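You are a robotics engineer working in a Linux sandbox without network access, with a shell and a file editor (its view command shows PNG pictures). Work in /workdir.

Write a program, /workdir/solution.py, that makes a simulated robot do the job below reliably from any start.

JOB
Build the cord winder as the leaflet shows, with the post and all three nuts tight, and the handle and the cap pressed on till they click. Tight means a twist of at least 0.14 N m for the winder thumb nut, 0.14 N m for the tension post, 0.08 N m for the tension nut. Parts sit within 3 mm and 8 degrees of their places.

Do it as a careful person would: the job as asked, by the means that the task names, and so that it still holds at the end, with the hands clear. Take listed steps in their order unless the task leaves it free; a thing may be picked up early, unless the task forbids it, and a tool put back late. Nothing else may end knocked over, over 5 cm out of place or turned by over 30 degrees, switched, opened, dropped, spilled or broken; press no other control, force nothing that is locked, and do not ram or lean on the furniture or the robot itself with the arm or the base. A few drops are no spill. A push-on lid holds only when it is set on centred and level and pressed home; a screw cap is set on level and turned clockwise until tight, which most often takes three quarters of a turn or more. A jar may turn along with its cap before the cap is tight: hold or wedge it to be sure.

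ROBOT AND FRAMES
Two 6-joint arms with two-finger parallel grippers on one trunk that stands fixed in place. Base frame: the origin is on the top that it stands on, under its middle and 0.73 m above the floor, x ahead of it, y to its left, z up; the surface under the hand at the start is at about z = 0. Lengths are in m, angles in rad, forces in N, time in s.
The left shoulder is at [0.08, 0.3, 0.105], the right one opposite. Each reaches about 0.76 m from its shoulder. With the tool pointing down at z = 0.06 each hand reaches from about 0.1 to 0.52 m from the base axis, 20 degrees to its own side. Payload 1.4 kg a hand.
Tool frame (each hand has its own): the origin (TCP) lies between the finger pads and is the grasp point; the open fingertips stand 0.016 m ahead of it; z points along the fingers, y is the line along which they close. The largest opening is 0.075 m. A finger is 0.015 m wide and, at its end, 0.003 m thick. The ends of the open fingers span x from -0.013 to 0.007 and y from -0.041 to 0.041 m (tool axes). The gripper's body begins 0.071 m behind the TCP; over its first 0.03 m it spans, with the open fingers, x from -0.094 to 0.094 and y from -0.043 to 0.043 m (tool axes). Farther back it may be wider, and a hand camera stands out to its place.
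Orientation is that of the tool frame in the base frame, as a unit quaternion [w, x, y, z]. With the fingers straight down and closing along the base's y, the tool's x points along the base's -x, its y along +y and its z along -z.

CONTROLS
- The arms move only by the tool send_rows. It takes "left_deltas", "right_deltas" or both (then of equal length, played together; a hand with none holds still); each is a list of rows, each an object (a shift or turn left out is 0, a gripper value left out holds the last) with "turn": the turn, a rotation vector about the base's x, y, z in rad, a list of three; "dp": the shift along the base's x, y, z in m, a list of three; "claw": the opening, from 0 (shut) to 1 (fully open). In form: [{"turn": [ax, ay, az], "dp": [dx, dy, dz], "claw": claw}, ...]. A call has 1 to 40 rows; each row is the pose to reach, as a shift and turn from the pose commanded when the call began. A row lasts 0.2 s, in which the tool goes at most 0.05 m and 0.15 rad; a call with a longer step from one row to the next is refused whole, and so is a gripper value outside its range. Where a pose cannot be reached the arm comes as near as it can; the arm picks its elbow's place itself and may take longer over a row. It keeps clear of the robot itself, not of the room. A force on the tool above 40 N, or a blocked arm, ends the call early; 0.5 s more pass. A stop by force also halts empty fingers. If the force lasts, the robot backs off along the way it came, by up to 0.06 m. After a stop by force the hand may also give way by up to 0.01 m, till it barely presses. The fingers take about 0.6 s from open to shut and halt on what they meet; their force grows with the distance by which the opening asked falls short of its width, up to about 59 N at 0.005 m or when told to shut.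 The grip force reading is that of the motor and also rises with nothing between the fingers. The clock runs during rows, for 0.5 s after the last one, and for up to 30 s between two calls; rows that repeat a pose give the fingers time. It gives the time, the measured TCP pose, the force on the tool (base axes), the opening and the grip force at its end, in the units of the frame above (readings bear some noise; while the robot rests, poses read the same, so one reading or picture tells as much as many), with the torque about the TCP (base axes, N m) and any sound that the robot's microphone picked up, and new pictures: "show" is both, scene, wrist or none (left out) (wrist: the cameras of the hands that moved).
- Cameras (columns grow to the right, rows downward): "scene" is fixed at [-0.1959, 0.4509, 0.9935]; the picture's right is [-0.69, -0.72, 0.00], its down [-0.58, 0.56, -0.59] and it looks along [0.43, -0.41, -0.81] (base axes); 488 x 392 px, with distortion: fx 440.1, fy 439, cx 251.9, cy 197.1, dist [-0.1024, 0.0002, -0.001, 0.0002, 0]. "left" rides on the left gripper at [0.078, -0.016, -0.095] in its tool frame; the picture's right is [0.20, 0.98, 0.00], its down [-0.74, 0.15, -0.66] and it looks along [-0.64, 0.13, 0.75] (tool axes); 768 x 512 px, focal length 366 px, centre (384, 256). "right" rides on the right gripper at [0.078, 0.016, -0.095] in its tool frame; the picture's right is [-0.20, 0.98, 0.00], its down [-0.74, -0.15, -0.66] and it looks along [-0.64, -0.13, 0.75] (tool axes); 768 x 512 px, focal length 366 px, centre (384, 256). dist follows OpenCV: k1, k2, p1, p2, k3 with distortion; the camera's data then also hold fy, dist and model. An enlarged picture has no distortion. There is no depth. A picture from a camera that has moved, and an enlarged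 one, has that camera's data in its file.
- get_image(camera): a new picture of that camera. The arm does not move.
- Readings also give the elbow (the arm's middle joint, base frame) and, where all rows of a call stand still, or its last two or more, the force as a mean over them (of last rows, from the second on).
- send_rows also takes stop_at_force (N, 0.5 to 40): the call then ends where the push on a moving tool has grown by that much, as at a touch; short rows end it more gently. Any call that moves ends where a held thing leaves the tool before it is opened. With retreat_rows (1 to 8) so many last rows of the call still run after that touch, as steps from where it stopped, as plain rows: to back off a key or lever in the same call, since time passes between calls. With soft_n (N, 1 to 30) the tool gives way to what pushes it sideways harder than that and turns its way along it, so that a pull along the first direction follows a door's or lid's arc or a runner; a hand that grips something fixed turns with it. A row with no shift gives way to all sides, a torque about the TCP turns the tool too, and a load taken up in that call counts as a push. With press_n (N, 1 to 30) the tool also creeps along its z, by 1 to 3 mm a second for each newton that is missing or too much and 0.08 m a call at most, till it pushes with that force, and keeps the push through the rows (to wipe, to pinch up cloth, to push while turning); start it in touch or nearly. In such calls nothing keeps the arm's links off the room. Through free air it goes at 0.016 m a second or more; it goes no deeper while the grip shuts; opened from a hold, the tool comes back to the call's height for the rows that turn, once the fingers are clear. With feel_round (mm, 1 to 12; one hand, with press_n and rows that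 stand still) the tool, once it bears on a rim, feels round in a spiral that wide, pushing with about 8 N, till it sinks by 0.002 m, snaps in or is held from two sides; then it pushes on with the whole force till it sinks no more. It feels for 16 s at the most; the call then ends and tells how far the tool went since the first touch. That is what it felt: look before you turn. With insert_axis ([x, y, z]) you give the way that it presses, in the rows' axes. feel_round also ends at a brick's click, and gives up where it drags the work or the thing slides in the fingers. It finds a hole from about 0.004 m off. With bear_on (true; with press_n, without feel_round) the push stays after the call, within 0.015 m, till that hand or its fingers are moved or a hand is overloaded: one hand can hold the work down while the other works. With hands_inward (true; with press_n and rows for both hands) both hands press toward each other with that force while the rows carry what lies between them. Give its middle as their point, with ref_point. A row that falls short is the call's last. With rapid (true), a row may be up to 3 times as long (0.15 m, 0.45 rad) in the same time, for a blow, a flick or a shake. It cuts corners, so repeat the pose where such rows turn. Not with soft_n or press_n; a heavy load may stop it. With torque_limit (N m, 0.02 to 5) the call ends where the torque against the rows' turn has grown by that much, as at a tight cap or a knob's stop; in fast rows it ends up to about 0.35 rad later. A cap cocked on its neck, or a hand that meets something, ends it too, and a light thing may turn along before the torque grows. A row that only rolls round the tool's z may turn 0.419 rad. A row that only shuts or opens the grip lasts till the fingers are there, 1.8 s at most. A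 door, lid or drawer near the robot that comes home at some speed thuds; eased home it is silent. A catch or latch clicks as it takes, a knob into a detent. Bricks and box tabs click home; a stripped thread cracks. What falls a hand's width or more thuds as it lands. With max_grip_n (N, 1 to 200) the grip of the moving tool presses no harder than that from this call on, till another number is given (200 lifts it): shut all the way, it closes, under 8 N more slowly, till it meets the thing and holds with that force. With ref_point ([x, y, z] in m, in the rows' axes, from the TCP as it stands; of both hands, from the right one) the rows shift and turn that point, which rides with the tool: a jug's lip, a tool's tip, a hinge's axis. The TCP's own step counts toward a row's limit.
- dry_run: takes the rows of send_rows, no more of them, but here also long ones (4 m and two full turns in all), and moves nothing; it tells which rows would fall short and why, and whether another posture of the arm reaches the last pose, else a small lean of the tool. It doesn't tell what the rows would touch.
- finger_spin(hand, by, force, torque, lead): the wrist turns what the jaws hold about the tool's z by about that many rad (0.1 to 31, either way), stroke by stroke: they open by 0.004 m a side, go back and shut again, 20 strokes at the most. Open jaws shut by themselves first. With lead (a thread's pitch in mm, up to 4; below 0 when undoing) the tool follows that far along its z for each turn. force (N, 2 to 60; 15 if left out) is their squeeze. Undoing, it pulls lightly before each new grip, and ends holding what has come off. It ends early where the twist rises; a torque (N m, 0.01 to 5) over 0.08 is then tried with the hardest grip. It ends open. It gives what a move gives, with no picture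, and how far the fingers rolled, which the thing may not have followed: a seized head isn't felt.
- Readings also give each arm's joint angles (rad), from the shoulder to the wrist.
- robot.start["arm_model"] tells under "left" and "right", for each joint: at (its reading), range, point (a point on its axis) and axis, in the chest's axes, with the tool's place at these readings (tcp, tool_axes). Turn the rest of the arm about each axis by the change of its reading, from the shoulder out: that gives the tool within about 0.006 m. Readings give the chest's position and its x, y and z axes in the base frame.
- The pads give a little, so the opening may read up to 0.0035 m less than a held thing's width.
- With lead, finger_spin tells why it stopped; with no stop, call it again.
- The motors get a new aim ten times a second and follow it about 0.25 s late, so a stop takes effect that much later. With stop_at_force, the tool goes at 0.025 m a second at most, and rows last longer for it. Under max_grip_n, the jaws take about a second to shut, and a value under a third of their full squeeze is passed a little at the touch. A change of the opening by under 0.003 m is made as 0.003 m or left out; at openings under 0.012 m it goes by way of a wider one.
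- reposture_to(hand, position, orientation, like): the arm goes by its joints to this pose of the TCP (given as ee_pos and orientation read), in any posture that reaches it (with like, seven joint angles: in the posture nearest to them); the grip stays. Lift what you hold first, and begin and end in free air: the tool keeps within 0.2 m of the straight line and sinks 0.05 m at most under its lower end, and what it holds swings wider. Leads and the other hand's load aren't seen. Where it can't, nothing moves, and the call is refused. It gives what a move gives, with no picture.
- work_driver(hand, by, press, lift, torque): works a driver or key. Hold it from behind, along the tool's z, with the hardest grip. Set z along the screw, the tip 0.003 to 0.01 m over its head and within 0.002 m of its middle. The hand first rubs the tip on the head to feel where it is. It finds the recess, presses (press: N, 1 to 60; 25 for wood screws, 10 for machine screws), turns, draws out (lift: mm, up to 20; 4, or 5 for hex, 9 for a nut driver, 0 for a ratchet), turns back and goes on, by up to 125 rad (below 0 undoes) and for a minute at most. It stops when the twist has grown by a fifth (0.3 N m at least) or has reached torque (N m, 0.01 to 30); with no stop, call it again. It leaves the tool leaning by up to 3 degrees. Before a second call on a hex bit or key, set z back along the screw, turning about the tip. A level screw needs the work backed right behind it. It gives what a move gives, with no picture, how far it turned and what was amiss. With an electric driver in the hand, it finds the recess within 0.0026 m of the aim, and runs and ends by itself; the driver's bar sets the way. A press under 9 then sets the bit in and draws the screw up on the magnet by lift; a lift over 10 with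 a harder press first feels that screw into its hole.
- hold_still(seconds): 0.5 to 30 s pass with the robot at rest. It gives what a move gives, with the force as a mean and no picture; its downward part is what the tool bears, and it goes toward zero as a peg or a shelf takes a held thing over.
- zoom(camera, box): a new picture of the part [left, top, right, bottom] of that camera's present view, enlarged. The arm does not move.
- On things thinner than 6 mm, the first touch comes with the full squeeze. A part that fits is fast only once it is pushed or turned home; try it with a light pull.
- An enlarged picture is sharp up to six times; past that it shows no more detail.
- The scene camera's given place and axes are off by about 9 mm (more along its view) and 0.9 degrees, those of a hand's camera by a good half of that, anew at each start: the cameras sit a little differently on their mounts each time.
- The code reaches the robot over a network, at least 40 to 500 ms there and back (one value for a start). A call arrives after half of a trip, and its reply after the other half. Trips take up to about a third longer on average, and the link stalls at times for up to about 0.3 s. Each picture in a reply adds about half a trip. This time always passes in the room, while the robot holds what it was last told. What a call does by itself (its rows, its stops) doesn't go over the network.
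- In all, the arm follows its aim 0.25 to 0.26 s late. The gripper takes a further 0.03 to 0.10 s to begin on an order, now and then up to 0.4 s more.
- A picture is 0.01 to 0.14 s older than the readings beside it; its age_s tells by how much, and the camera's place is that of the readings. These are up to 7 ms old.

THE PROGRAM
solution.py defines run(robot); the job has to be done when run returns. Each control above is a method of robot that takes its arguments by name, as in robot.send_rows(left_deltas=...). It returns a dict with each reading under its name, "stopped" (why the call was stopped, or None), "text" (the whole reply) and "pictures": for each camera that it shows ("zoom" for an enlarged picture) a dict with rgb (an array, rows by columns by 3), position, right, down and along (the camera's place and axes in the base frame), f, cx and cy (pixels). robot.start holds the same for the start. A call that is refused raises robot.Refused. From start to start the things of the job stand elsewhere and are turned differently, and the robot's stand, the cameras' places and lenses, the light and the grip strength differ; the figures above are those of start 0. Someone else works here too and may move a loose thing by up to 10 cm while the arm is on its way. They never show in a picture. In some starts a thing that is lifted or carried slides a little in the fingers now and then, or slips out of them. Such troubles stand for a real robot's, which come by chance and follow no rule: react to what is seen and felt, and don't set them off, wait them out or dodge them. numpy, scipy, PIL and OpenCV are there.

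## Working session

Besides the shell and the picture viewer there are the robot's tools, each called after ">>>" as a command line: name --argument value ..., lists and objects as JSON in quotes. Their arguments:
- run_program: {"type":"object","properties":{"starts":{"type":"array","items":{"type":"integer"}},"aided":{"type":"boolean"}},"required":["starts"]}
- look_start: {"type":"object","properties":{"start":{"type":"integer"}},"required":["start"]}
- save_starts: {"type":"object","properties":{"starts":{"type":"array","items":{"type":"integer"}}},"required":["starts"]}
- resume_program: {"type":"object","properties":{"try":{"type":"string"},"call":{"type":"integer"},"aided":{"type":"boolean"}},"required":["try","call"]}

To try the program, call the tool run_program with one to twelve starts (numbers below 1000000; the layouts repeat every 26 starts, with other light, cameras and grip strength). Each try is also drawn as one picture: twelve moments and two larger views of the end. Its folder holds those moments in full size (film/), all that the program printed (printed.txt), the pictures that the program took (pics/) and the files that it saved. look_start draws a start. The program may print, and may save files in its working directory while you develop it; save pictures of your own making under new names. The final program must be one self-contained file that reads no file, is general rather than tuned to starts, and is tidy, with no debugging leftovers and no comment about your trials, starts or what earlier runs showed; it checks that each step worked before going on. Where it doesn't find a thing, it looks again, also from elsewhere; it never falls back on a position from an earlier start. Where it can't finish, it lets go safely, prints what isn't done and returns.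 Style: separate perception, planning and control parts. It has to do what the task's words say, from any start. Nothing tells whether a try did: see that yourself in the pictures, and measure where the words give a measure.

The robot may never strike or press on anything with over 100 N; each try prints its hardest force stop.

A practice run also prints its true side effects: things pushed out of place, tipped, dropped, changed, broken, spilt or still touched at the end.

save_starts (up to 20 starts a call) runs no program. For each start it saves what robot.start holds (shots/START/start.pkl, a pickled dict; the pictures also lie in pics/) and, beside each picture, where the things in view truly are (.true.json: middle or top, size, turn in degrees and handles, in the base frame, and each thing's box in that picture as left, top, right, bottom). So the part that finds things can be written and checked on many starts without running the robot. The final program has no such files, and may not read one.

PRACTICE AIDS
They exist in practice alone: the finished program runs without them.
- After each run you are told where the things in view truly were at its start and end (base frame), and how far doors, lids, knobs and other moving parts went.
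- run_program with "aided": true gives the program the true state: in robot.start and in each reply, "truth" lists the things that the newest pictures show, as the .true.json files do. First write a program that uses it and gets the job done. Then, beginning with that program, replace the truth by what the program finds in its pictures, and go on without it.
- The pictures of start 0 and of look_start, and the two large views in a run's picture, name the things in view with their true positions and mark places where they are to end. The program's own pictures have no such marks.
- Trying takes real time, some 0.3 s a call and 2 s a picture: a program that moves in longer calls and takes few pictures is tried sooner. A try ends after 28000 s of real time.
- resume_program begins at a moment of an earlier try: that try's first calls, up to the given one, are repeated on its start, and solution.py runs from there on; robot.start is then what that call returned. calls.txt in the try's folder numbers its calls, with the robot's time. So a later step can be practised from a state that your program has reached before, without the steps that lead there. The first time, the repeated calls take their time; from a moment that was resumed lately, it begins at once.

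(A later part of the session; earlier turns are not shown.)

```bash
cd /workdir; cat src/k_job.py
```

```text
# ======================================================================================
# The job
# ======================================================================================

class Step:
    """One part of the leaflet and its place on the plate, or on the crank wheel where x is None (lengths in mm).

    gates: the heights over its place at which it has to find a way in.
    tooth: the turn in degrees by which to feel for teeth or flats at the last gate.
    twist: the torque in N m that makes it tight. snaps: it is pressed on till it clicks.
    end: the height over its place to which the hand leads it before it is fastened or let go."""

    def __init__(self, name, kind, x, z, gates, tooth=0, twist=0.0, snaps=False, flipped=False, end=-3):
        self.name, self.kind, self.on_crank, self.twist, self.snaps = name, kind, x is None, twist, snaps
        self.place = pose(np.array([PIN_X if x is None else x, 0, z]) * MM) @ (kind.flip if flipped else np.eye(4))
        self.gates, self.tooth, self.fastens, self.end = np.array(gates) * MM, tooth * DEG, bool(twist or snaps), end * MM


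STEPS = [Step("reel pinion", PINION, REEL_X, 16, [80.4, 71.5]),
         Step("idler gear", IDLER, IDLER_X, 16, [26.4, 19.5, 9.4], tooth=4),
         Step("crank wheel", CRANK, CRANK_X, 16, [48, 39.5, 9.4], tooth=3),
         Step("crank handle", HANDLE, None, 38, [24], snaps=True, end=5),
         Step("idler cap", CAP, IDLER_X, 36.8, [5.6], snaps=True),
         Step("thumb nut on the crank wheel", THUMB_NUT, CRANK_X, 55, [9], twist=0.14, end=2),
         Step("drive flange", DRIVE_FLANGE, REEL_X, 29.5, [66.9, 56.5, 5.5], tooth=12),
         Step("reel core", CORE, REEL_X, 35.3, [61.1, 5.6]),
         Step("top flange", TOP_FLANGE, REEL_X, 73, [23.4, 13, 5.7]),
         Step("thumb nut on the reel", THUMB_NUT, REEL_X, 87, [9.4], twist=0.14, end=2),
         Step("tension post", POST, POST_X, 5.9, [8.1], twist=0.14, end=1),
         Step("lower tension disc", DISC, POST_X, 46.7, [25.6], end=1.5),
         Step("upper tension disc", DISC, POST_X, 51.4, [24.6], flipped=True, end=1.5),
         Step("tension spring", SPRING, POST_X, 52.4, [23.6], end=1),
         Step("cord guide", GUIDE, SLOT_X, 2, [12]),
         Step("tension nut", TENSION_NUT, POST_X, 66, [10], twist=0.08, end=3)]


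class Handling:
    """Finds loose parts and gets them into a hand in the right way."""

    def __init__(self, rig, survey):
        self.rig, self.room, self.survey = rig, rig.room, survey

    def rooms(self, part):
        return {arm.model: self.rig.room_of(arm).without(part) for arm in self.rig.arms.values()}

    def takings(self, part, awkward=False):
        grasps = grasps_of(part, ground_of(part, self.room.things), awkward)
        found = [taking for arm, room in self.rooms(part).items() for taking in takings_of(arm, room, part, grasps)]
        return sorted(found, key=lambda taking: taking.cost)

    def spots(self, part):
        ground = np.argwhere(grown(self.survey.tabletop, -12)) * SEARCH_GRID.pitch + SEARCH_GRID.corner
        return free_spots(self.room.without(part), ground, list(self.rooms(part)), part)

    def find(self, kind, upright=1.0):
        """A loose part of a kind, freshly looked at; one with its z as upright as given is preferred."""
        for _ in range(5):
            if kind in self.survey.missing() and (kind is DISC or not self.survey.loose(kind)):
                self.survey.search([kind], self.survey.last_known.get(kind))
            parts = self.survey.loose(kind)
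            if not parts:
                break
            part = min(parts, key=lambda part: -part.pose[2, 2] * upright)
            if self.survey.inspect(part):
                return part
        raise Trouble(f"the {kind.name} cannot be found")

    def plan(self, part, goal_for):
        """The cost of getting a part to a goal, the first taking, and the layover to which that leads, if any."""
        plans = []
        for awkward in (False, True):
            plans.append(plan_fetching(self.rooms(part), part, self.takings(part, awkward), goal_for, self.spots(part)))
            if plans[-1][1]:
                break
        return plans[-1]

    def fetch(self, step, goal_for):
        """Take the step's part so that it can be brought to its goal, first turning it or making room if need be."""
        for _ in range(8):
            part = self.find(step.kind, step.place[2, 2])
            cost, taking, layover = self.plan(part, goal_for)
            DEV.say(' plan %.1f' % cost, taking and (taking.arm.side, round(taking.grasp.lean / DEG)), 'layover' if layover else '')  #DEV
            if taking is None:
                self.make_room(part, goal_for)
                continue
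            hold = Hold.take(self.rig, part, taking)
            if layover is None:
                return hold
            hold.set_down(layover.goal_for(hold.grasp))
        raise Trouble(f"the {step.kind.name} cannot be brought the right way up")

    def make_room(self, part, goal_for):
        """Move one of the loose parts that keep the hands from a part."""
        neighbours = sorted((other for other in self.survey.loose() if other is not part),
                            key=lambda other: np.linalg.norm(other.middle - part.middle) - other.mesh.size)[:4]
        things = self.room.things
        for group in [[other] for other in neighbours] + [neighbours]:
            self.room.things = [thing for thing in things if thing not in group]
            helps = self.plan(part, goal_for)[1] is not None
            self.room.things = things
            if helps and any(self.set_aside(other) for other in group):
                return
        raise Trouble(f"the {part.kind.name} cannot be taken as it lies")

    def set_aside(self, part):
        """Move a part to a roomy place. Tells whether that could be done, or the part has gone by itself."""
        if not self.survey.inspect(part):
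            return True
        layover = Layover(part, self.spots(part))
        for awkward in (False, True):
            taking = plan_transfer(self.rooms(part), self.takings(part, awkward), layover.goal_for)[1]
            if taking:
                DEV.say(' aside', part.kind.name, taking.arm.side, round(taking.grasp.lean / DEG))  #DEV
                hold = Hold.take(self.rig, part, taking)
                hold.set_down(layover.goal_for(hold.grasp))
                return True
        return False

    def put_away(self, hold):
        """Leave a part that is in a hand at a roomy place, or else where it was taken."""
        lying = Thing(hold.part.mesh, hold.kind.flip, hold.kind)
        goal = Layover(lying, self.spots(hold.part)).goal_for(hold.grasp)
        hold.set_down(Goal(np.concatenate([goal.poses, hold.origin[None]]), np.r_[goal.costs, 20], goal.lift))


class Job:
    """Builds the winder step by step."""

    def __init__(self, robot):
        self.rig = Rig(robot)
        self.room, self.survey, self.handling = self.rig.room, None, None
        self.placed, self.fastened, self.done = {}, set(), []

    def prepare(self):
        """Find everything, and clear the plate."""
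        self.survey = Survey(self.rig, *self.rig.get_bearings())
        self.handling = Handling(self.rig, self.survey)
        self.survey.search(KIT)
        self.room.things = [thing for thing in self.room.things if thing.mesh is not LOW_THINGS]
        DEV.surveyed(self)  #DEV

    def persist(self, action, tries):
        """Repeat an action till it tells that it is done, recovering from troubles. Tells whether it came to that."""
        for _ in range(tries):
            try:
                self.recover()
                if action():
                    return True
            except Trouble as trouble:
                print("Trying again, as", trouble)
                self.rig.troubled = True
        return False

    def recover(self):
        """After a trouble, get the working hand empty and clear."""
        hold, arm = self.rig.hold, self.rig.working
        if hold and hold.part in self.survey.mounted:
            hold.let_go(30 * MM)
        elif hold and hold.is_held():
            hold.arm.rise(20 * MM)
            self.handling.put_away(hold)
        elif hold:
            hold.part.pose, self.rig.hold = hold.pose, None
            self.survey.forget(hold.part)
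        if self.rig.troubled and arm:
            arm.relax()
            arm.set_gap(min(arm.gap + 8 * MM * (arm.gap < self.rig.NARROW or arm.squeezing), FULL_OPENING))
            arm.rise(30 * MM)
        self.rig.troubled = False

    def clear_plate(self):
        """Move one loose part off the plate. Tells whether none is left that could be moved."""
        plate = Room(thing for thing in self.room.things if thing.mesh is PLATE)
        for part in self.survey.loose():
            over = apply(part.pose, part.kind.skin[:, :3]) * [1, 1, 0] + 5 * MM * EZ
            if plate.gaps(over, 0.0, 10 * MM).min() < -4 * MM and self.handling.set_aside(part):
                return False
        return True

    def build(self):
        for step in STEPS:
            DEV.step(self, step)  #DEV
            self.persist(self.clear_plate, 8)
            if not self.persist(functools.partial(self.advance, step), 12):
                return
            self.done.append(step)

    def finish(self):
        """Let go, park the arms and tell what is not done."""
        self.persist(lambda: self.rig.working is None or self.rig.park(self.rig.working) is None, 4)
        left = [step.name for step in STEPS if step not in self.done]
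        print("Not done: " + ", ".join(left) if left else "The cord winder is built.")

    @property
    def crank(self):
        return next((part for part in self.placed.values() if part.kind is CRANK), None)

    def seat_of(self, step):
        return (self.crank.pose if step.on_crank else self.rig.calibration.plate) @ step.place

    def goal_of(self, step, grasp):
        """The ways to put a step's part, so held, in its place; one to be pressed or screwed is best held from above."""
        kind = step.kind
        turns = np.pi + np.arange(-75, 76, 7.5) * DEG if kind is CRANK else np.array([0, np.pi]) if kind is GUIDE else full_circle(24)
        costs = 3 * np.abs(turns - np.pi) * (kind is CRANK) + 2.0 * (step.fastens and grasp.lean > 10 * DEG)
        return Goal(spun(self.seat_of(step), turns), costs, step.gates[0] + 9 * MM)

    def advance(self, step):
        """Bring a step's part one stage on: onto its spindle, down to its seat, or fast. Tells whether it is built in."""
        height = self.check(step) if step in self.placed else None
        if height is not None and height < 2.5 * MM and (step in self.fastened or not step.fastens):
            return True
        hold, seat = self.put_on(step) if height is None else self.retake(step, height)
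        for gate in step.gates[1:]:
            if height is None or gate < height + 3 * MM:
                seat = hold.lead_through(seat, gate, step.tooth * (gate == step.gates[-1]))
            if seat is None:
                raise Trouble(f"the {step.name} does not go down")
        if height is not None or step.gates[-1] - 7 * MM > step.end:
            hold.glide(shifted(seat, step.end * EZ), 5 * MM)
        left = hold.pose
        if step.fastens and hold.grasp.lean < 12 * DEG:
            if hold.press_home() if step.snaps else Screwing(hold, seat, step.twist).run():
                self.fastened.add(step)
            left = seat
        hold.let_go(max(30 * MM, step.gates[0] - 12 * MM), left)
        return False

    def sight_seat(self, step, arm, view, load=()):
        """The motion that takes a step's seat from where it is thought to be to where a view shows it."""
        shift = self.rig.misplacement(view, load)
        if step.on_crank:
            crank = self.crank
            picture = arm.enlarged(view, crank.middle, crank.mesh.size + 10 * MM)
            fit = fit_seated(view, picture, CRANK, shift @ crank.pose, [*self.room.without(crank).things, *load])
            DEV.say('  crank', fit.support, fit.visible, difference(view.camera @ fit.pose, shift @ crank.pose) * DEV.U6)  #DEV
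            if fit.support > 0.35:
                seen, before = view.camera @ fit.pose, shift @ self.seat_of(step)
                crank.pose = upright(*crank.pose[:3, 3], azimuth((inv(shift) @ seen)[:3, 0]))
                shift = shifted(shift, (apply(seen, step.place[:3, 3]) - before[:3, 3]) * [1, 1, 0])
        return shift

    def put_on(self, step):
        """Fetch the step's part and lead it past its first gate. Gives the hold and the seat as the hand finds it."""
        hold = self.handling.fetch(step, functools.partial(self.goal_of, step))
        goal = self.goal_of(step, hold.grasp)
        turn = inv(self.seat_of(step)) @ hold.carry_over(goal)
        self.rig.listen()
        for _ in range(3):
            view, planned = hold.look(), self.seat_of(step) @ turn
            seat = self.sight_seat(step, hold.arm, view, [Thing(hold.part.mesh, hold.pose, hold.kind)]) @ planned
            DEV.hover(hold, seat, planned)  #DEV
            if step.kind is POST:
                hold.gauge(view, shifted(seat, step.gates[0] * EZ + 9 * MM * self.rig.calibration.plate[:3, 0]))
            found = hold.lead_through(seat, step.gates[0])
            if found is not None:
                self.placed[step] = hold.part
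                self.survey.mounted.add(hold.part)
                self.fastened.discard(step)
                return hold, found
            hold.glide(shifted(seat, goal.lift * EZ))
        raise Trouble(f"the {step.name} does not go on")

    def retake(self, step, height):
        """Grip a part that is on its spindle at a height over its seat; a part to be fastened is gripped from above."""
        part = self.placed[step]
        ground = part.kind.bottom(part.pose) - 5 * MM * (part.kind is DISC)
        grasps = [grasp for grasp in grasps_of(part, ground) if grasp.lean < 10 * DEG or not step.fastens]
        takings = [taking for arm, room in self.handling.rooms(part).items() for taking in takings_of(arm, room, part, grasps)]
        if not takings:
            raise Trouble(f"the {step.name} cannot be gripped where it is")
        taking = min(takings, key=lambda taking: taking.cost + 3 * taking.grasp.lean)
        arm = self.rig.arms[taking.arm.side]
        part.pose = self.sight_seat(step, arm, Hold.hover(self.rig, arm, part, taking)) @ part.pose
        Hold.come_down(arm, part, taking.grasp)
        return Hold.close(self.rig, arm, part, taking.grasp), shifted(part.pose, -height * EZ)

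    def check(self, step):
        """How high over its seat a placed part is seen to be; None if it is not there after all."""
        part, avoid, best = self.placed[step], [], None
        rises = np.unique(np.round(np.r_[0, 4 * MM, 8 * MM, step.gates[1:], step.gates[0] - 4 * MM], 3))
        for attempt in range(3):
            arm = self.rig.working
            near = arm and not attempt and np.linalg.norm(arm.hand[:3, 3] - part.middle) < 0.13
            arm, view = (arm, self.rig.look(arm)) if near else self.rig.look_at(part.middle, part.mesh.size, avoid)
            avoid.append(unit(view.camera[:3, 3] - part.middle))
            seat = self.seat_of(step)
            seat = turned(seat, (azimuth(part.pose[:3, 0]) - azimuth(seat[:3, 0])) * EZ)
            shown = self.sight_seat(step, arm, view) @ seat
            picture = arm.enlarged(view, part.middle, part.mesh.size + 12 * MM + 0.5 * rises[-1])
            others = self.room.without(part).things
            fit = fit_seated(view, picture, step.kind, shown, others, rises)
            seen = Thing(part.mesh, view.camera @ fit.pose, part.kind)
            miss = difference(seen.pose, shown)
            DEV.checked(view, step, fit, miss, shown)  #DEV
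            if fit.visible > 0.25 and np.linalg.norm(miss[:2]) < 3.5 * MM and Scan(view).has_colour(seen, others):
                best = max(best or (0,), (fit.support, miss[2], miss[5]))
                if fit.support > 0.4 and miss[2] < 2.5 * MM or fit.support > 0.5 and step.fastens and step not in self.fastened:
                    break
        if best is None or best[0] < 0.3:
            self.survey.forget(self.placed.pop(step))
            return None
        _, height, turn = best
        seat = self.seat_of(step)
        seat = turned(seat, (azimuth(part.pose[:3, 0]) - azimuth(seat[:3, 0]) + turn) * EZ)
        part.pose = shifted(seat, height * (height > 2.5 * MM) * EZ)
        return height


def run(robot):
    job = Job(robot)
    DEV.job = job  #DEV
    try:
        job.prepare()
        job.build()
    except Trouble as trouble:
        print("Giving up, as", trouble)
        job.rig.troubled = True
    job.finish()
```

```bash
cd /workdir; cat src/j_skills.py src/i_rig.py
```

```text
# ======================================================================================
# Control: taking, leaving and fitting parts
# ======================================================================================

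class Hold:
    """A part in a hand."""

    def __init__(self, rig, arm, part, grasp):
        self.rig, self.arm, self.part, self.kind, self.grasp = rig, arm, part, part.kind, grasp
        self.origin, rig.hold = part.pose, self
        rig.room.things.remove(part)

    @classmethod
    def take(cls, rig, part, taking):
        """Go over a loose part, look at it once more, come down, grip it and lift it."""
        arm, grasp, others = rig.arms[taking.arm.side], taking.grasp, rig.room.without(part).things
        below = room_below(part, grasp, taking.gap, ground_of(part, others))
        view = cls.hover(rig, arm, part, taking)
        rig.sight_board(view)
        picture = arm.enlarged(view, part.middle, part.mesh.size + 14 * MM)
        fit = refit_part(view, picture, part, 13 * MM, others, rig.height_doubt(view, part.middle))
        DEV.note('refit', view, part=part, fit=fit)  #DEV
        if fit.support < 0.3:
            raise Trouble(f"the {part.kind.name} is not where it was")
        part.pose = view.camera @ fit.pose
        cls.come_down(arm, part, grasp)
        sunk = arm.touch_down(part.pose @ grasp.hand, Grasp.PAD, below, 9 * MM) if below < 4.5 * MM else None
        DEV.say('  touch below %.1f' % (below * 1e3), sunk and sunk * 1e3, arm.force)  #DEV
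        if sunk is not None:
            if sunk < below - 7 * MM:
                raise Trouble(f"the fingers met something over the {part.kind.name}")
            part.pose = along_sight(view, part.pose, part.middle, below - sunk)
            arm.glide(shifted(part.pose @ grasp.hand, -min(below, 0.7 * MM) * EZ))
        hold = cls.close(rig, arm, part, grasp)
        arm.withdraw(Taking.LIFT, Taking.DRAW)
        return hold

    @staticmethod
    def hover(rig, arm, part, taking):
        rig.use(arm)
        rig.travel(arm, arm.model.solve(backed_off(part.pose @ taking.grasp.hand, Taking.LIFT, Taking.DRAW)), taking.gap)
        return rig.look(arm)

    @staticmethod
    def come_down(arm, part, grasp):
        goal = part.pose @ grasp.hand
        arm.glide(backed_off(goal, Taking.LIFT + 2 * MM), 10 * MM)
        arm.trim(Grasp.PAD, apply(goal, Grasp.PAD), 1.5 * MM, 2)
        arm.glide(goal, 7 * MM)
        if (apply(arm.hand, Grasp.PAD) - apply(goal, Grasp.PAD))[2] > 7 * MM:
            raise Trouble(f"the fingers met something over the {part.kind.name}")

    @classmethod
    def close(cls, rig, arm, part, grasp):
        miss = arm.settle(part.pose @ grasp.hand, Grasp.PAD)
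        arm.grip(part.kind.squeeze)
        DEV.say('  closed gap %.1f of %.1f' % (arm.gap * 1e3, grasp.width * 1e3), miss * 1e3, arm.force)  #DEV
        if not -4.5 * MM < arm.gap - grasp.width < 2.5 * MM:
            raise Trouble(f"the fingers did not close on the {part.kind.name}")
        return cls(rig, arm, part, grasp.closed(inv(part.pose) @ arm.hand))

    @property
    def pose(self):
        return self.arm.hand @ inv(self.grasp.hand)

    @property
    def foot(self):
        """The middle of the part's lower end, in the hand's frame."""
        return apply(inv(self.grasp.hand), self.kind.height * EZ * (self.pose[2, 2] < 0))

    def is_held(self):
        return self.arm.gap > max(self.grasp.width - 9 * MM, 3 * MM)

    def look(self):
        """Find how the part sits between the fingers. Gives the view."""
        if not self.is_held():
            raise Trouble(f"the {self.kind.name} has slipped out")
        view = self.rig.look(self.arm)
        picture = self.arm.enlarged(view, apply(self.pose, self.part.mesh.centre), self.part.mesh.size + 6 * MM)
        fit = fit_load(view, picture, self.kind, self.grasp.hand)
        DEV.say('  load sup %.2f' % fit.support, difference(self.arm.model.mount @ fit.pose, inv(self.grasp.hand)) * DEV.U6)  #DEV
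        DEV.note('load', view, part=self.part, fit=fit, hand=self.grasp.hand)  #DEV
        if fit.support > 0.25:
            self.grasp = Grasp(self.kind, inv(self.arm.model.mount @ fit.pose), self.grasp.width)
        return view

    def carry_over(self, goal):
        """Carry the part to the lift above the best pose of a goal. Gives that pose."""
        cost, T = goal.best(self.arm.model, self.rig.room_of(self.arm), self.grasp)
        if cost == np.inf:
            cost, T = goal.best(self.arm.model, self.rig.room_of(self.arm), self.grasp, -3 * MM)
        if cost == np.inf:
            raise Trouble(f"the {self.kind.name} cannot be left as it is held")
        self.rig.travel(self.arm, self.arm.model.solve(shifted(T, goal.lift * EZ) @ self.grasp.hand), load=self.grasp.load)
        return T

    def glide(self, T, pace=15 * MM):
        self.arm.glide(T @ self.grasp.hand, pace)

    def release(self):
        self.arm.relax()
        self.arm.set_gap(min(self.grasp.width + Grasp.ROOM_TO_LEAVE + MM, FULL_OPENING))

    def let_go(self, lift, T=None):
        """Leave the part, which then is at the pose T if that is known better than the hand tells."""
        self.part.pose = self.pose if T is None else T
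        self.release()
        self.rig.hold = None
        self.rig.room.things.append(self.part)
        self.arm.withdraw(lift)

    def set_down(self, goal):
        T = self.carry_over(goal)
        self.look()
        self.glide(shifted(T, 6 * MM * EZ))
        self.arm.touch_down(T @ self.grasp.hand, self.foot, -MM, 7 * MM)
        self.let_go(goal.lift, self.kind.grounded(self.pose, self.kind.bottom(T)))

    def gauge(self, view, T):
        """Correct how deep the part is thought to sit in the hand, by standing it where its pose is known to be T."""
        self.glide(shifted(T, 7 * MM * EZ), 8 * MM)
        sunk = self.arm.touch_down(T @ self.grasp.hand, self.foot, 0.0, 6 * MM)
        DEV.say('  gauge', sunk and sunk * 1e3)  #DEV
        if sunk is not None and abs(sunk) < 6 * MM:
            sight = apply(self.pose, self.part.mesh.centre) - apply(self.arm.hand, view.arm.mount[:3, 3])
            self.grasp.hand = inv(shifted(self.pose, sight * sunk / min(sight[2], -0.05))) @ self.arm.hand
        self.glide(shifted(T, 4 * MM * EZ))

    def lead_through(self, seat, gate, tooth=0.0):
        """Lower the part past a height over its seat at which it may catch. Gives the seat as turned, or None."""
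        arm, random, foot = self.arm, np.random.default_rng(round(self.arm.reply["clock"])), self.foot
        for attempt in range(12 if tooth else 6):
            aim = turned(seat, tooth * ((attempt + 1) // 2) * (-1) ** attempt * EZ)
            if attempt > 1 and not tooth:
                aim = shifted(aim, heading(random.uniform(0, 2 * np.pi)) * 0.35 * MM * attempt)
            target = apply(aim @ self.grasp.hand, foot)
            self.glide(shifted(aim, (gate + 3 * MM) * EZ), 8 * MM)
            if not tooth:
                arm.trim(foot, target, 0.5 * MM, 4)
            e0 = apply(arm.hand, foot) - target  #DEV
            self.glide(shifted(aim, (gate - 7 * MM) * EZ), 2.5 * MM)
            DEV.gate(self, gate, attempt, e0, apply(arm.hand, foot) - target)  #DEV
            if (apply(arm.hand, foot) - target)[2] < gate - 2.8 * MM:
                return aim
        return None

    def press_home(self):
        """Press down ever harder till the part clicks. Tells whether it did."""
        arm = self.arm
        arm.grip(200)
        for force in (8, 15, 22, 28, 34, 40, 45):
            if self.rig.clicked() or arm.force[2] > 32:
                break
            arm.exert(self.pose[:3, 3], -force * EZ)
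            DEV.say('  press', force, arm.force, self.pose[2, 3] * 1e3, arm.heard)  #DEV
        return self.rig.clicked()


class Screwing:
    """Turns a part that sits on its thread home, stroke by stroke, and tightens it."""

    def __init__(self, hold, seat, twist):
        self.hold, self.arm, self.axis, self.twist = hold, hold.arm, seat[:3, 3], twist
        self.body = hold.rig.body(hold.arm, hold.grasp.width + Grasp.ROOM_TO_LEAVE + MM)
        self.squeeze = 80 * twist + 4

    def arc_of(self, hand):
        return arc_nearest(screwing_arcs(self.body, hand, self.axis, MM))

    def run(self):
        """Tells whether the part has become tight."""
        arm, kind = self.arm, self.hold.kind
        self.start_thread()
        hand = turned(arm.hand, swing_between(arm.hand[:3, 2], -EZ))
        hand[:3, 3] = self.axis + (kind.waists[0, 1] + 2 * MM + FINGER_TIP[0, 2]) * EZ
        arc = self.arc_of(hand)
        if arc is None:
            raise Trouble(f"there is no room to turn the {kind.name}")
        self.hold.release()
        at, turned_by = np.clip(0, *arc), 0.0
        arm.glide(turned(hand, at * EZ))
        DEV.say('  arc', np.array(arc) / DEG)  #DEV
        while turned_by < 16 * 2 * np.pi:
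            arm.circle(hand, self.axis, at, arc[1])
            arm.grip(self.squeeze)
            if not self.hold.is_held():
                raise Trouble(f"the {kind.name} is not on its thread")
            stiff = self.stroke(hand, arc[1], arc[0])
            turned_by += arc[1] - arc[0]
            self.hold.release()
            at = self.angle_of(hand, arc[0])
            if stiff or turned_by > 7 * 2 * np.pi:
                start = min(arc[0] + 100 * DEG, arc[1])
                arm.circle(hand, self.axis, at, start)
                if self.tighten(hand, start, arc[0]):
                    return True
                self.hold.release()
                at = self.angle_of(hand, start)
        return False

    def angle_of(self, hand, near):
        """By how much the hand is turned from a pose."""
        return near + wrap(azimuth(self.arm.hand[:3, 0]) - azimuth(hand[:3, 0]) - near)

    def start_thread(self):
        """Press lightly while turning the part back and then forward, without letting go of it."""
        hand = shifted(self.arm.hand, (self.axis - self.hold.pose[:3, 3]) * [1, 1, 0])
        arc = self.arc_of(hand)
        if arc and arc[0] <= 0 <= arc[1]:
            self.arm.grip(self.squeeze)
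            self.stroke(hand, 0, arc[1], 2.5)
            self.stroke(hand, arc[1], arc[0], 2.5)

    def stroke(self, hand, start, end, force=1.5):
        """Turn with a light grip, in which a seated part slips. Tells whether the part resisted."""
        try:
            self.arm.circle(hand, self.axis, start, end, force)
        except Trouble:
            DEV.say('  stroke stopped', self.arm.reply['stopped'])  #DEV
            if np.linalg.norm(self.arm.force) > 20:
                raise
            return True
        DEV.stroke(self, hand, end)  #DEV
        return self.arm.twist > 0.07 + 0.35 * self.twist

    def tighten(self, hand, start, end):
        """Turn by small steps with the hardest grip. Tells whether the twist rose well over what makes the part tight."""
        arm, enough, twists = self.arm, 0.11 + 1.8 * self.twist, [0.0]
        arm.grip(200)
        for angle in np.arange(start - 4 * DEG, end, -4 * DEG):
            arm.follow(arm.model.solve(turned(hand, angle * EZ)[None]))
            twists.append(arm.twist)
            DEV.twisted(self, hand, angle)  #DEV
            if twists[-1] > enough or len(twists) > 8 and max(twists) < 0.14:
                break
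        return max(twists) > 0.85 * enough


# ======================================================================================
# Control: getting about and looking
# ======================================================================================

class Rig:
    """Both arms in the room. One of them works at a time, while the other is parked."""

    NARROW = 15 * MM
    # Joint angles of the right arm, mirrored for the left one.
    PARKED = np.array([0, -0.45, 0.4, -0.1, 0, 0])
    FIRST_VIEWS = np.array([[0.3, -0.2, -0.1, -0.1, 0.6, -1.9], [0.75, -0.55, 0.45, -0.1, 0, 0],
                            [1.05, -0.4, 0.2, -0.15, -0.6, 1.9], [0.55, -0.35, 0.1, -0.15, -0.8, 1.9]])

    def __init__(self, robot):
        self.calibration = Calibration(robot.start)
        self.arms = {side: Arm(robot, model) for side, model in self.calibration.arms.items()}
        self.room = Room([Thing(POLE, np.eye(4))] + [Thing(SHOULDER, upright(*arm.kinematics.origin[:2])) for arm in self.arms.values()])
        self.postures = {side: random_postures(arm.model) for side, arm in self.arms.items()}
        self.working, self.hold, self.troubled, self.last_view = None, None, False, {}

    @staticmethod
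    def sided(arm, q):
        return q * (1 if arm.side == "right" else np.array([-1, 1, 1, 1, -1, -1]))

    def other(self, arm):
        return self.arms["left" if arm.side == "right" else "right"]

    def room_of(self, arm):
        """The room with the other arm parked in it."""
        return Room([*self.room.things, Thing(FOLDED_ARM, upright(*self.other(arm).kinematics.origin[:2]))])

    def body(self, arm, gap=0.0, load=None, without=()):
        return Body(arm.model, self.room_of(arm).without(*without), max(gap, arm.gap), load)

    def use(self, arm):
        if self.working not in (None, arm):
            self.park(self.working)
        self.working = arm

    def park(self, arm):
        self.travel(arm, self.PARKED)
        self.working = None

    def travel(self, arm, q, gap=None, load=None, without=()):
        """Go to joint angles by a free route, setting the fingers to a gap on the way."""
        route = self.body(arm, gap or 0.0, load, without).route(arm.q, q)
        if route is None:
            raise Trouble(f"there is no free way for the {arm.side} arm")
        arm.move(route, claw=gap)

    def look(self, arm):
        self.last_view[arm.side] = view = arm.view()
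        DEV.view(self, view)  #DEV
        return view

    def listen(self):
        for arm in self.arms.values():
            arm.heard = ""

    def clicked(self):
        """Whether something has clicked since the robot began to listen."""
        return any(word in arm.heard for arm in self.arms.values() for word in ("snap", "click"))

    def first_views(self, arm, yaw):
        """Look over the middle of the table from near the shoulder, turned by a yaw."""
        views = []
        self.use(arm)
        for q, gap in zip(self.sided(arm, self.FIRST_VIEWS + [yaw, 0, 0, 0, 0, 0]), (30 * MM, self.NARROW, FULL_OPENING, self.NARROW)):
            route = first_reachable(self.body(arm, gap), arm.q, q[None])
            if route:
                arm.move(route, claw=gap)
                views.append(self.look(arm))
        return views

    def get_bearings(self):
        """Find the plate, the leaflet, the board and the arms' errors. Gives the leaflet's stand and the views taken."""
        for arm in self.arms.values():
            arm.reposture(self.PARKED)
        views, stand, unseen = [], None, [Thing(LOW_THINGS, np.eye(4))]
        for arm in self.arms.values():
            own = []
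            for yaw in (0, 0.3, -0.3, 0.6):
                own += self.first_views(arm, yaw)
                arm.model.mount, support = fit_mount(own[-4:]) if own else (arm.model.mount, 0.0)
                waiting = own if support > 0.35 else []
                for _ in range(2):
                    waiting = [view for view in waiting if not sight_plate(self.calibration, view)]
                if stand is None and own:
                    stand = find_leaflet(views + own)
                    if stand is not None:
                        unseen.append(Thing(TALL_THINGS, stand))
                        self.room.things += [Thing(LEAFLET, stand @ LEAFLET_FACE), Thing(BEHIND_LEAFLET, stand), *unseen]
                if support > 0.35 and stand is not None and self.calibration.plate is not None:
                    break
            else:
                raise Trouble(f"the {arm.side} camera does not show its fingers, the plate and the leaflet")
            self.room.things = [thing for thing in self.room.things if thing.mesh is not PLATE] + [Thing(PLATE, self.calibration.plate)]
            views += own + self.calibrate(arm, 6)
        self.calibration.anchor()
        stand = next(T for T in (find_leaflet(views[::2]), stand) if T is not None)
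        places = {PLATE: self.calibration.plate, LEAFLET: stand @ LEAFLET_FACE, BEHIND_LEAFLET: stand}
        for thing in self.room.things:
            thing.pose = places.get(thing.mesh, thing.pose)
        self.room.things.remove(unseen[1])
        return stand, views

    def calibrate(self, arm, count):
        """Look at the plate from the postures that tell most about the arm."""
        plate, postures, views = self.calibration.plate, self.postures[arm.side], []
        outline = apply(plate, lattice(np.linspace(-150, 120, 6), [-45, 45], [PLATE_TOP]) * MM)
        quality = sharpness(self.last_view[arm.side], postures, outline)
        worth = np.sqrt(np.minimum(quality, 1.3).mean(1)) * ((quality > 0).mean(1) > 0.7)
        choice = np.argsort(-worth * np.random.default_rng(2).uniform(0.7, 1, len(worth)))[:min(300, (worth > 0).sum())]
        self.use(arm)
        choice = choice[self.body(arm).clearance(postures[choice]) > Body.MARGIN + 4 * MM][:80]
        for _ in range(min(count, len(choice))):
            choice = np.array(sorted(choice, key=lambda i: -worth[i] * self.calibration.gain(arm.side, postures[i])))
            route = first_reachable(self.body(arm), arm.q, postures[choice])
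            if route is None:
                break
            arm.move(route)
            choice = choice[np.abs(postures[choice] - route[-1]).max(1) > 0.01]
            views.append(self.look(arm))
            sight_plate(self.calibration, views[-1])
        return views

    def look_at(self, point, radius, avoid=(), axis=None):
        """Bring a camera near a point, looking from none of the directions to avoid. Gives its arm and the view."""
        def remoteness(arm):
            distance = np.linalg.norm((arm.kinematics.origin - point)[:2])
            return max(distance, 0.45) - 0.01 * (arm is self.working) + 0.001 * distance

        for arm in sorted(self.arms.values(), key=remoteness):
            body = self.body(arm, self.NARROW)
            route = first_reachable(body, arm.q, viewing_postures(body, arm.q, point, radius, avoid, axis))
            if route:
                self.use(arm)
                arm.move(route, claw=self.NARROW)
                return arm, self.look(arm)
        raise Trouble("no camera can be brought near enough")

    def sight_board(self, view):
        """Improve the calibration with the board's edges, if the view shows enough of them."""
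        for board in (thing for thing in self.room.things if thing.mesh is BOARD):
            spread = 9 * self.calibration.doubt(view, board.middle) + spread_of(3 * MM, 0.5 * DEG)
            fit = fit_in_view(view, BOARD, board.pose, spread, (16, 11, 7, 4, 2.5, 2), count=900)
            DEV.say('  board sup %.2f vis %.2f' % (fit.support, fit.visible), difference(view.camera @ fit.pose, board.pose) * DEV.U6)  #DEV
            if fit.support > 0.45 and fit.visible > 0.3:
                self.calibration.add(view, fit, 0.0)

    def height_doubt(self, view, point):
        """How far off the view may be in the height of a point."""
        up = view.camera[2, :3]
        return 1.5 * np.sqrt(up @ self.calibration.doubt(view, point)[:3, :3] @ up) + 0.5 * MM

    def misplacement(self, view, load=()):
        """The motion that takes things on the plate from where they are to where this view shows them."""
        plate, back = self.calibration.plate, inv(view.camera)
        near = [thing for thing in (*self.room.things, *load) if thing.kind and np.linalg.norm(thing.middle - plate[:3, 3]) < 0.22]
        fit = fit_in_view(view, PLATE, plate, 9 * self.calibration.doubt(view, plate[:3, 3]), (7, 5, 3, 2, 2),
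                          others=[(thing.mesh, back @ thing.pose) for thing in near], count=1000)
        if fit.support < 0.4:
            return np.eye(4)
        self.calibration.add(view, fit)
        return view.camera @ fit.pose @ inv(plate)
```

```bash
cd /workdir; cat src/i_survey.py src/h_control.py
```

```text
class Survey:
    """Keeps the things in the room in step with what the cameras show, and searches for missing parts."""

    POINTS = lattice(np.arange(-0.15, 0.85, 0.03), np.arange(-0.9, 0.8, 0.03), [5 * MM])

    def __init__(self, rig, stand, views):
        self.rig, self.room, self.stand = rig, rig.room, stand
        self.bare = self.tabletop = np.zeros(SEARCH_GRID.shape, bool)
        self.mounted, self.riddles, self.last_known = set(), [], {}
        for view in views:
            self.chart(Scan(view))
        self.seek_board(views)

    def loose(self, kind=None):
        """The parts that are not on the plate's spindles, or those of one kind."""
        return [thing for thing in self.room.things if thing.kind and kind in (None, thing.kind) and thing not in self.mounted]

    def missing(self):
        known = [thing.kind for thing in self.room.things]
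        return {kind for kind in KIT if known.count(kind) < KIT.count(kind)}

    def forget(self, part):
        self.last_known[part.kind] = part.middle
        self.mounted.discard(part)
        if part in self.room.things:
            self.room.things.remove(part)

    def has_board(self):
        return any(thing.mesh is BOARD for thing in self.room.things)

    def seek_board(self, views):
        place = None if self.has_board() else find_board(views)
        if place is not None:
            self.room.things.append(Thing(BOARD, place))

    def chart(self, scan):
        """Note where the table is bare, and from that how far it reaches and where the cones stand."""
        near = SEARCH_GRID.distance_to(scan.view.camera[:3, 3]) < 1.6 * scan.view.camera[2, 3]
        self.bare = self.bare | grown(scan.view.from_above(scan.table.astype(np.float32), SEARCH_GRID) > 0.9, -1) & near
        if grown(self.bare, -2).any():
            self.tabletop = tabletop_of(self.bare)
            self.room.things = [thing for thing in self.room.things if thing.mesh is not CONE]
            self.room.things += possible_cones(self.stand, grown(self.bare, 1), self.tabletop)

    def notice(self, arm, view):
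        """Forget the parts that a view shows to be gone, and find those that are missing. Gives the scan."""
        scan = Scan(view)
        self.chart(scan)
        self.seek_board([view])
        for part in self.loose():
            if scan.lacks(part, self.rig.room_of(arm).without(part).things):
                DEV.say('  gone', part.kind.name, part.middle * 1e3)  #DEV
                self.forget(part)
        if self.missing():
            scan.compare(self.rig.room_of(arm).things, self.tabletop)
        blobs = blobs_of(scan.strange)
        while blobs and self.missing():
            blob = blobs.pop(0) & scan.strange
            part = self.identify(arm, scan, blob)
            if part:
                self.room.things.append(part)
                scan.explain(part)
                blobs[:0] = blobs_of(grown(grown(blob & scan.strange, -2), 2))
        return scan

    def identify(self, arm, scan, blob):
        """The part that a patch of a view shows, or None; a patch that may be a missing part is kept as a riddle."""
        view, leads = scan.view, scan.leads(blob)
        wanted = {kind: point for kind, point in leads.items() if kind in self.missing()}
        if not wanted:
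            return None
        point = np.mean(list(leads.values()), axis=0)
        direction = unit(view.camera[:3, 3] - point)
        if scan.distance(point) < 0.5 and direction[2] > 0.45:
            radius = max(np.linalg.norm(at - point) + 1.3 * kind.mesh.size for kind, at in leads.items()) + 10 * MM
            picture = arm.enlarged(view, point, radius)
            whole = not (grown(blob, 3) & scan.hand).any() and view.picture.contains(view.pixels(point), 30)
            for guesses, choice in [(resting_guesses, leads), (leaning_guesses, wanted)][:1 + whole]:
                for part in likely_parts(view, picture, choice, self.room.things, guesses):
                    DEV.found(scan, part, guesses, self.is_new(part))  #DEV
                    if scan.bears_out(part) and self.is_new(part):
                        return part
        DEV.say('  riddle', point * 1e3, [k.name.split()[-1] for k in wanted], int(blob.sum() / (scan.scale(point) * MM) ** 2))  #DEV
        self.riddles.append((point, set(wanted), direction))
        return None

    def is_new(self, part):
        return all(np.linalg.norm(other.middle - part.middle) > 0.9 * part.mesh.size for other in self.loose(part.kind))

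    def outlooks(self, arm):
        """High postures over the table, and how well each of them shows each of the survey's points."""
        q = self.rig.postures[arm.side][:3000]
        hands = arm.model.hand(q)[:, :3, 3]
        q = q[self.tabletop[SEARCH_GRID.index(hands)] & (hands[:, 2] > 0.11)]
        shown = [np.clip(sharpness(self.rig.last_view[arm.side], batch, self.POINTS) * 4 - 2.7, 0, 1).astype(np.float16)
                 for batch in np.array_split(q, 30)]
        return q, np.vstack(shown)

    def interest(self, near):
        """How likely a missing part is at each of the survey's points."""
        cells = SEARCH_GRID.index(self.POINTS)
        reach = np.min([np.linalg.norm(self.POINTS - arm.kinematics.origin, axis=1) for arm in self.rig.arms.values()], 0)
        tall = Room(thing for thing in self.room.things if thing.mesh in (SHOULDER, POLE, LEAFLET, BEHIND_LEAFLET))
        able = (reach < 0.8) & (tall.gaps(self.POINTS, 0.0, 10 * MM) > 0) & grown(self.tabletop, 20)[cells]
        likely = np.where(self.tabletop[cells], np.where(grown(self.bare, -1)[cells], 0.15, 1.0), 0.3)
        if near is not None:
            likely = 0.01 * likely + 2 * np.exp(-(np.linalg.norm((self.POINTS - near)[:, :2], axis=1) / 0.11) ** 2)
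        return able * likely

    def look_about(self, outlooks, interest):
        """Take the view that shows most of what is of interest, and lose interest in what it showed."""
        gains = {arm: shown.astype(np.float32) @ interest * (1.3 if arm is self.rig.working else 1) for arm, (_, shown) in outlooks.items()}
        for arm in sorted(gains, key=lambda arm: -gains[arm].max(initial=0)):
            q, shown = outlooks[arm]
            route = first_reachable(self.rig.body(arm, Rig.NARROW), arm.q, q[np.argsort(-gains[arm])[:400]])
            if route:
                self.rig.use(arm)
                arm.move(route, claw=Rig.NARROW)
                scan = self.notice(arm, self.rig.look(arm))
                plain = scan.view.from_above(np.float32(~scan.hidden(self.rig.room_of(arm).things)), SEARCH_GRID)
                interest *= 1 - shown[np.abs(q - route[-1]).sum(1).argmin()] * (0.3 + 0.6 * plain[SEARCH_GRID.index(self.POINTS)])
                return

    def solve_riddle(self, kinds, visited):
        """Look closely at the patch that was most often taken for one of the kinds. Tells whether there was one."""
        def beside(point, riddles):
            return [riddle for riddle in riddles if np.linalg.norm((riddle[0] - point)[:2]) < 25 * MM]

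        riddles = [riddle for riddle in self.riddles if riddle[1] & kinds and len(beside(riddle[0], visited)) < 2
                   and not any(part.kind in riddle[1] and np.linalg.norm(part.middle - riddle[0]) < part.mesh.size for part in self.loose())]
        if not riddles:
            return False
        point = max(riddles, key=lambda riddle: min(len(beside(riddle[0], riddles)), 4) - 5 * len(beside(riddle[0], visited)))[0]
        self.riddles = [riddle for riddle in self.riddles if np.linalg.norm((riddle[0] - point)[:2]) >= 25 * MM]
        avoid = [direction for _, _, direction in beside(point, visited)]
        arm, view = self.rig.look_at(point, 45 * MM, avoid)
        visited.append((point, kinds, unit(view.camera[:3, 3] - point)))
        self.notice(arm, view)
        return True

    def search(self, kinds, near=None, views=30):
        """Look about till none of the kinds is missing, beginning near a point if one is given."""
        outlooks = {arm: self.outlooks(arm) for arm in self.rig.arms.values()}
        interest, visited = self.interest(near), []
        for count in range(views):
            wanted = set(kinds) & self.missing()
            if not wanted:
                break
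            DEV.say(' search', count, [k.name.split()[-1] for k in wanted], 'interest %.1f' % interest.sum())  #DEV
            if count < (6 if near is None else 0) or count % 3 == 2 or not self.solve_riddle(wanted, visited):
                self.look_about(outlooks, interest)

    def inspect(self, part):
        """Look closely at a loose part to learn just how it lies. Tells whether it is there."""
        kind, poll, avoid = part.kind, Poll(part.kind), []
        for _ in range(4):
            lying = kind.blind and abs(part.pose[2, 2]) < 0.5
            arm, view = self.rig.look_at(part.middle, part.mesh.size, avoid, part.pose[:3, 2] if lying else None)
            avoid.append(unit(view.camera[:3, 3] - part.middle))
            self.notice(arm, view)
            if part not in self.room.things:
                return False
            picture, others = arm.enlarged(view, part.middle, part.mesh.size + 16 * MM), self.room.without(part).things
            fits = search_part(view, picture, kind, part.middle, 16 * MM, others)
            if not fits or fits[0].support < 0.45 or at_rest(view, kind, view.camera @ fits[0].pose, others) is None:
                fits += search_part(view, picture, kind, part.middle, 12 * MM, others, leaning_guesses)
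            fits = sorted((fit for fit in fits if fit.visible > 0.5), key=lambda fit: -fit.evidence)
            unsure = fits and kind.blind and abs(bore_contrast(picture, kind, fits[0].pose)[1]) < 0.3
            poll.add(view, fits, 0.1 if unsure else 1.0)
            DEV.inspected(view, part, fits, poll)  #DEV
            if poll.votes:
                part.pose, lead = poll.result()
                if lead > 0.12:
                    return True
        if sum(weight for _, weight in poll.votes) < 0.15:
            self.forget(part)
        return part in self.room.things


# ======================================================================================
# Control: the arms
# ======================================================================================

class Trouble(Exception):
    """A step did not go as planned; the job looks again and tries anew."""


class Arm:
    """Moves one arm by its joints, making up for their friction, and keeps what it last read."""

    DRAG = np.array([4.5, 8.5, 9.0, 6.0, 6.0, 6.0]) * 1e-3
    STIFFNESS = np.array([100.0, 120.0, 100.0, 10.0, 10.0, 10.0])
    ROW_SHIFT, ROW_TURN, ROWS = 0.048, 0.145, 40

    def __init__(self, robot, model):
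        self.robot, self.model, self.side, self.kinematics = robot, model, model.side, model.kinematics
        self.q, self.lag, self.reply = self.kinematics.from_reply(robot.start), np.zeros(6), robot.start
        self.aim, self.way, self.heard, self.squeezing = None, np.zeros(6), "", False

    @property
    def gap(self):
        return self.reply[self.side + "_finger_gap"]

    @property
    def force(self):
        return np.array(self.reply[self.side + "_contact_force"])

    @property
    def hand(self):
        return self.model.hand(self.q, self.lag)

    def read(self, reply, path=()):
        """Take in a reply; the joints are taken to have come there along the path."""
        q = self.kinematics.from_reply(reply)
        trail = np.array([self.q, *path]) if len(path) else np.array([self.q, q])
        steps = np.diff(trail, axis=0)
        share = np.abs(steps) + 1e-9
        for step in steps + (q - trail[-1]) * share / share.sum(0):
            self.lag = np.clip(self.lag - step / TrueArm.PLAY, -1, 1)
        self.q, self.reply = q, reply

    @property
    def twist(self):
        """The moment with which the hand turns what it holds clockwise, as seen from above."""
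        return self.reply[self.side + "_moment"][2]

    def reposture(self, q):
        """Let the robot go to the joint angles by itself, which also makes its command known."""
        T = self.kinematics.forward(q)
        x, y, z, w = Rotation.from_matrix(T[:3, :3]).as_quat()
        try:
            reply = self.robot.reposture_to(hand=self.side, position=T[:3, 3].tolist(), orientation=[w, x, y, z])
        except self.robot.Refused:
            self.aim = self.q
        else:
            self.read(reply)
            self.aim = np.array(q)
        self.way = np.zeros(6)

    def command(self, aims, path=(), claw=None, **options):
        """Send joint commands as rows, splitting the steps that are too long."""
        if self.aim is None:
            self.reposture(self.q)
        rows, last = [], self.aim
        for aim in np.clip(aims, self.kinematics.lower + 0.004, self.kinematics.upper - 0.004):
            step = difference(self.kinematics.forward(aim), self.kinematics.forward(last))
            turn = max(np.linalg.norm(step[3:]), np.abs(aim - last).max())
            count = int(max(np.linalg.norm(step[:3]) / self.ROW_SHIFT, turn / self.ROW_TURN)) + 1
            rows, last = [*rows, *np.linspace(last, aim, count + 1)[1:]], aim
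        while rows:
            origin = self.kinematics.forward(self.aim)
            steps = [difference(T, origin) for T in self.kinematics.forward(np.array(rows[:self.ROWS]))]
            count = next((i for i, step in enumerate(steps) if np.linalg.norm(step[3:]) > 2.9), len(steps))
            deltas = [{"dp": step[:3].tolist(), "turn": step[3:].tolist()} for step in steps[:count]]
            if claw is not None:
                deltas[0]["claw"], self.squeezing = float(np.clip(claw / FULL_OPENING, 0, 1)), claw == 0
            try:
                reply = self.robot.send_rows(**{self.side + "_deltas": deltas}, **options)
            except self.robot.Refused as refusal:
                self.aim = None
                raise Trouble(f"a move of the {self.side} arm was refused: {refusal}") from None
            self.aim, rows = rows[count - 1], rows[count:]
            self.heard += str(reply.get("heard", ""))
            if reply["stopped"]:
                self.read(reply)
                self.aim = None
                raise Trouble(f"the {self.side} arm was stopped: {reply['stopped']}")
        self.read(reply, path)

    def follow(self, path, push=0.0, **options):
        """Run through readings, one for each row, each joint commanded ahead by its friction."""
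        aims, last = [], self.q
        for q in path:
            moving = np.abs(q - last) > 4e-4
            self.way, last = np.where(moving, np.sign(q - last), self.way), np.where(moving, q, last)
            aims.append(q + self.way * self.DRAG)
        self.command(np.array(aims) + push, path, **options)

    def move(self, waypoints, speed=1.0, **options):
        """Run the joints straight from one waypoint to the next, slowing down at each."""
        path, last = [], self.q
        for q in waypoints:
            poses = self.kinematics.forward(np.linspace(last, q, 9))
            steps = np.array([difference(b, a) for a, b in zip(poses, poses[1:])])
            rows = 8 * max(np.linalg.norm(steps[:, :3], axis=1).max() / 0.042, np.linalg.norm(steps[:, 3:], axis=1).max() / 0.13)
            path += [last + share * (q - last) for share in eased(rows / speed)]
            last = q
        self.follow(path, **options)

    def line(self, goal, pace, start=None):
        """Readings that take the true hand straight to a pose, by about pace metres a row."""
        start = self.model.hand(self.q) if start is None else start
        step = difference(goal, start)
        rows = max(np.linalg.norm(step[:3]) / pace, np.linalg.norm(step[3:]) / 0.12)
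        path = self.model.solve(np.array([nudged(start, share * step) for share in eased(rows)]))
        if self.kinematics.margin(path).min() < 0:
            raise Trouble(f"the {self.side} arm cannot reach that far")
        return path

    def glide(self, goal, pace=15 * MM, **options):
        self.follow(self.line(goal, pace), **options)

    def withdraw(self, lift, draw=0.0):
        """Rise straight, then draw back along the fingers."""
        top = backed_off(self.hand, lift)
        self.follow([*self.line(top, 10 * MM), *(self.line(backed_off(top, 0, draw), 15 * MM, top) if draw else ())])

    def rise(self, most):
        """Go straight up as far as the arm can, up to a height."""
        heights = np.linspace(most, 0, 7)[:-1]
        able = self.kinematics.margin(self.model.solve(np.array([backed_off(self.hand, height) for height in heights]))) > 0.02
        if able.any():
            self.withdraw(heights[able.argmax()])

    def touch_down(self, T, point, expected, most):
        """Sink slowly from the pose T till a point of the hand's frame is held up. Gives how far it got, or None."""
        for depth in np.arange(expected + 5 * MM, most + 5 * MM, 3 * MM):
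            self.glide(shifted(T, -depth * EZ), 2.5 * MM)
            sunk = (apply(T, point) - apply(self.hand, point))[2]
            if sunk < depth - 3.8 * MM:
                return sunk
        return None

    def settle(self, T, point):
        """Make up for what a point of the hand's frame has fallen short of the pose T. Gives what is left of that."""
        for _ in range(3):
            miss = apply(T, point) - apply(self.hand, point)
            if np.linalg.norm(miss[:2]) < 1.8 * MM and miss[2] > -1.2 * MM or miss[2] < -6 * MM:
                break
            self.glide(shifted(T, 0.3 * miss))
        return apply(T, point) - apply(self.hand, point)

    def wound(self, q, point, wrench):
        """By how much the joints' commands must lead for the hand to exert a force at a point, and a moment."""
        return self.model.sensitivity(q, self.lag, point)[:, :6].T @ wrench / self.STIFFNESS

    def exert(self, point, force=(0, 0, 0), moment=(0, 0, 0)):
        lead = self.wound(self.q, point, np.r_[force, moment])
        self.command([self.q + lead + np.clip(lead, -self.DRAG, self.DRAG)] * 2)

    def relax(self):
        self.way = np.zeros(6)
        self.command([self.q])

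    def circle(self, hand, axis, start, end, force=0.0, **options):
        """Turn the hand's pose about a vertical axis from one angle to another, pressing down with a force."""
        turns = start + (end - start) * eased(abs(end - start) / 0.135)
        path = self.model.solve(hinged(twist(EZ, axis), turns) @ hand)
        push = np.array([self.wound(q, axis, np.r_[0, 0, -force, 0, 0, 0]) for q in path])
        self.follow(path, push, **options)

    def trim(self, point, target, tolerance, tries=6):
        """Bring a point of the hand's frame over a target, moving only the wrist, whose steps are the finest."""
        for _ in range(tries):
            now = apply(self.hand, point)
            if np.linalg.norm((target - now)[:2]) < tolerance:
                break
            step = np.zeros(6)
            step[3:5] = np.linalg.solve(self.model.sensitivity(self.q, self.lag, now)[:2, 3:5], (target - now)[:2])
            step[np.abs(step) < 0.45 * tolerance / Body.LEVERS] = 0
            self.way = np.sign(step)
            self.command([self.q + step + self.way * (self.DRAG + TrueArm.PLAY * (self.way * self.lag + 1))])

    def set_gap(self, gap):
        self.command([self.q if self.aim is None else self.aim], claw=gap, max_grip_n=200)

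    def grip(self, force):
        self.command([self.q if self.aim is None else self.aim], claw=0.0, max_grip_n=force)

    def view(self):
        reply = self.robot.get_image(camera=self.side)
        return View(self.model, self.q, self.lag, self.gap, Picture(reply["pictures"][self.side]))

    def enlarged(self, view, point, radius):
        """An enlarged picture of what lies within a radius of a point."""
        seen = apply(inv(view.camera), point)
        size = np.array([view.picture.width, view.picture.height])
        half = np.clip(view.picture.f * radius / max(seen[2], 0.03), 43, 255) * np.array([1.5, 1])
        middle = np.clip(view.picture.project(seen), half, size - half)
        reply = self.robot.zoom(camera=self.side, box=np.r_[middle - half, middle + half].astype(int).tolist())
        return Picture(reply["pictures"]["zoom"])


def eased(rows):
    """The shares of a way at the ends of about so many rows, beginning and ending slowly."""
    count = int(np.ceil(rows + 2.2)) if rows > 0.8 else 1 + int(rows > 0.3)
    paces = np.minimum(np.minimum(np.arange(1, count + 1) * 0.45, np.arange(count, 0, -1) ** 1.5 * 0.17), 1)
    return np.cumsum(paces) / paces.sum()
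```

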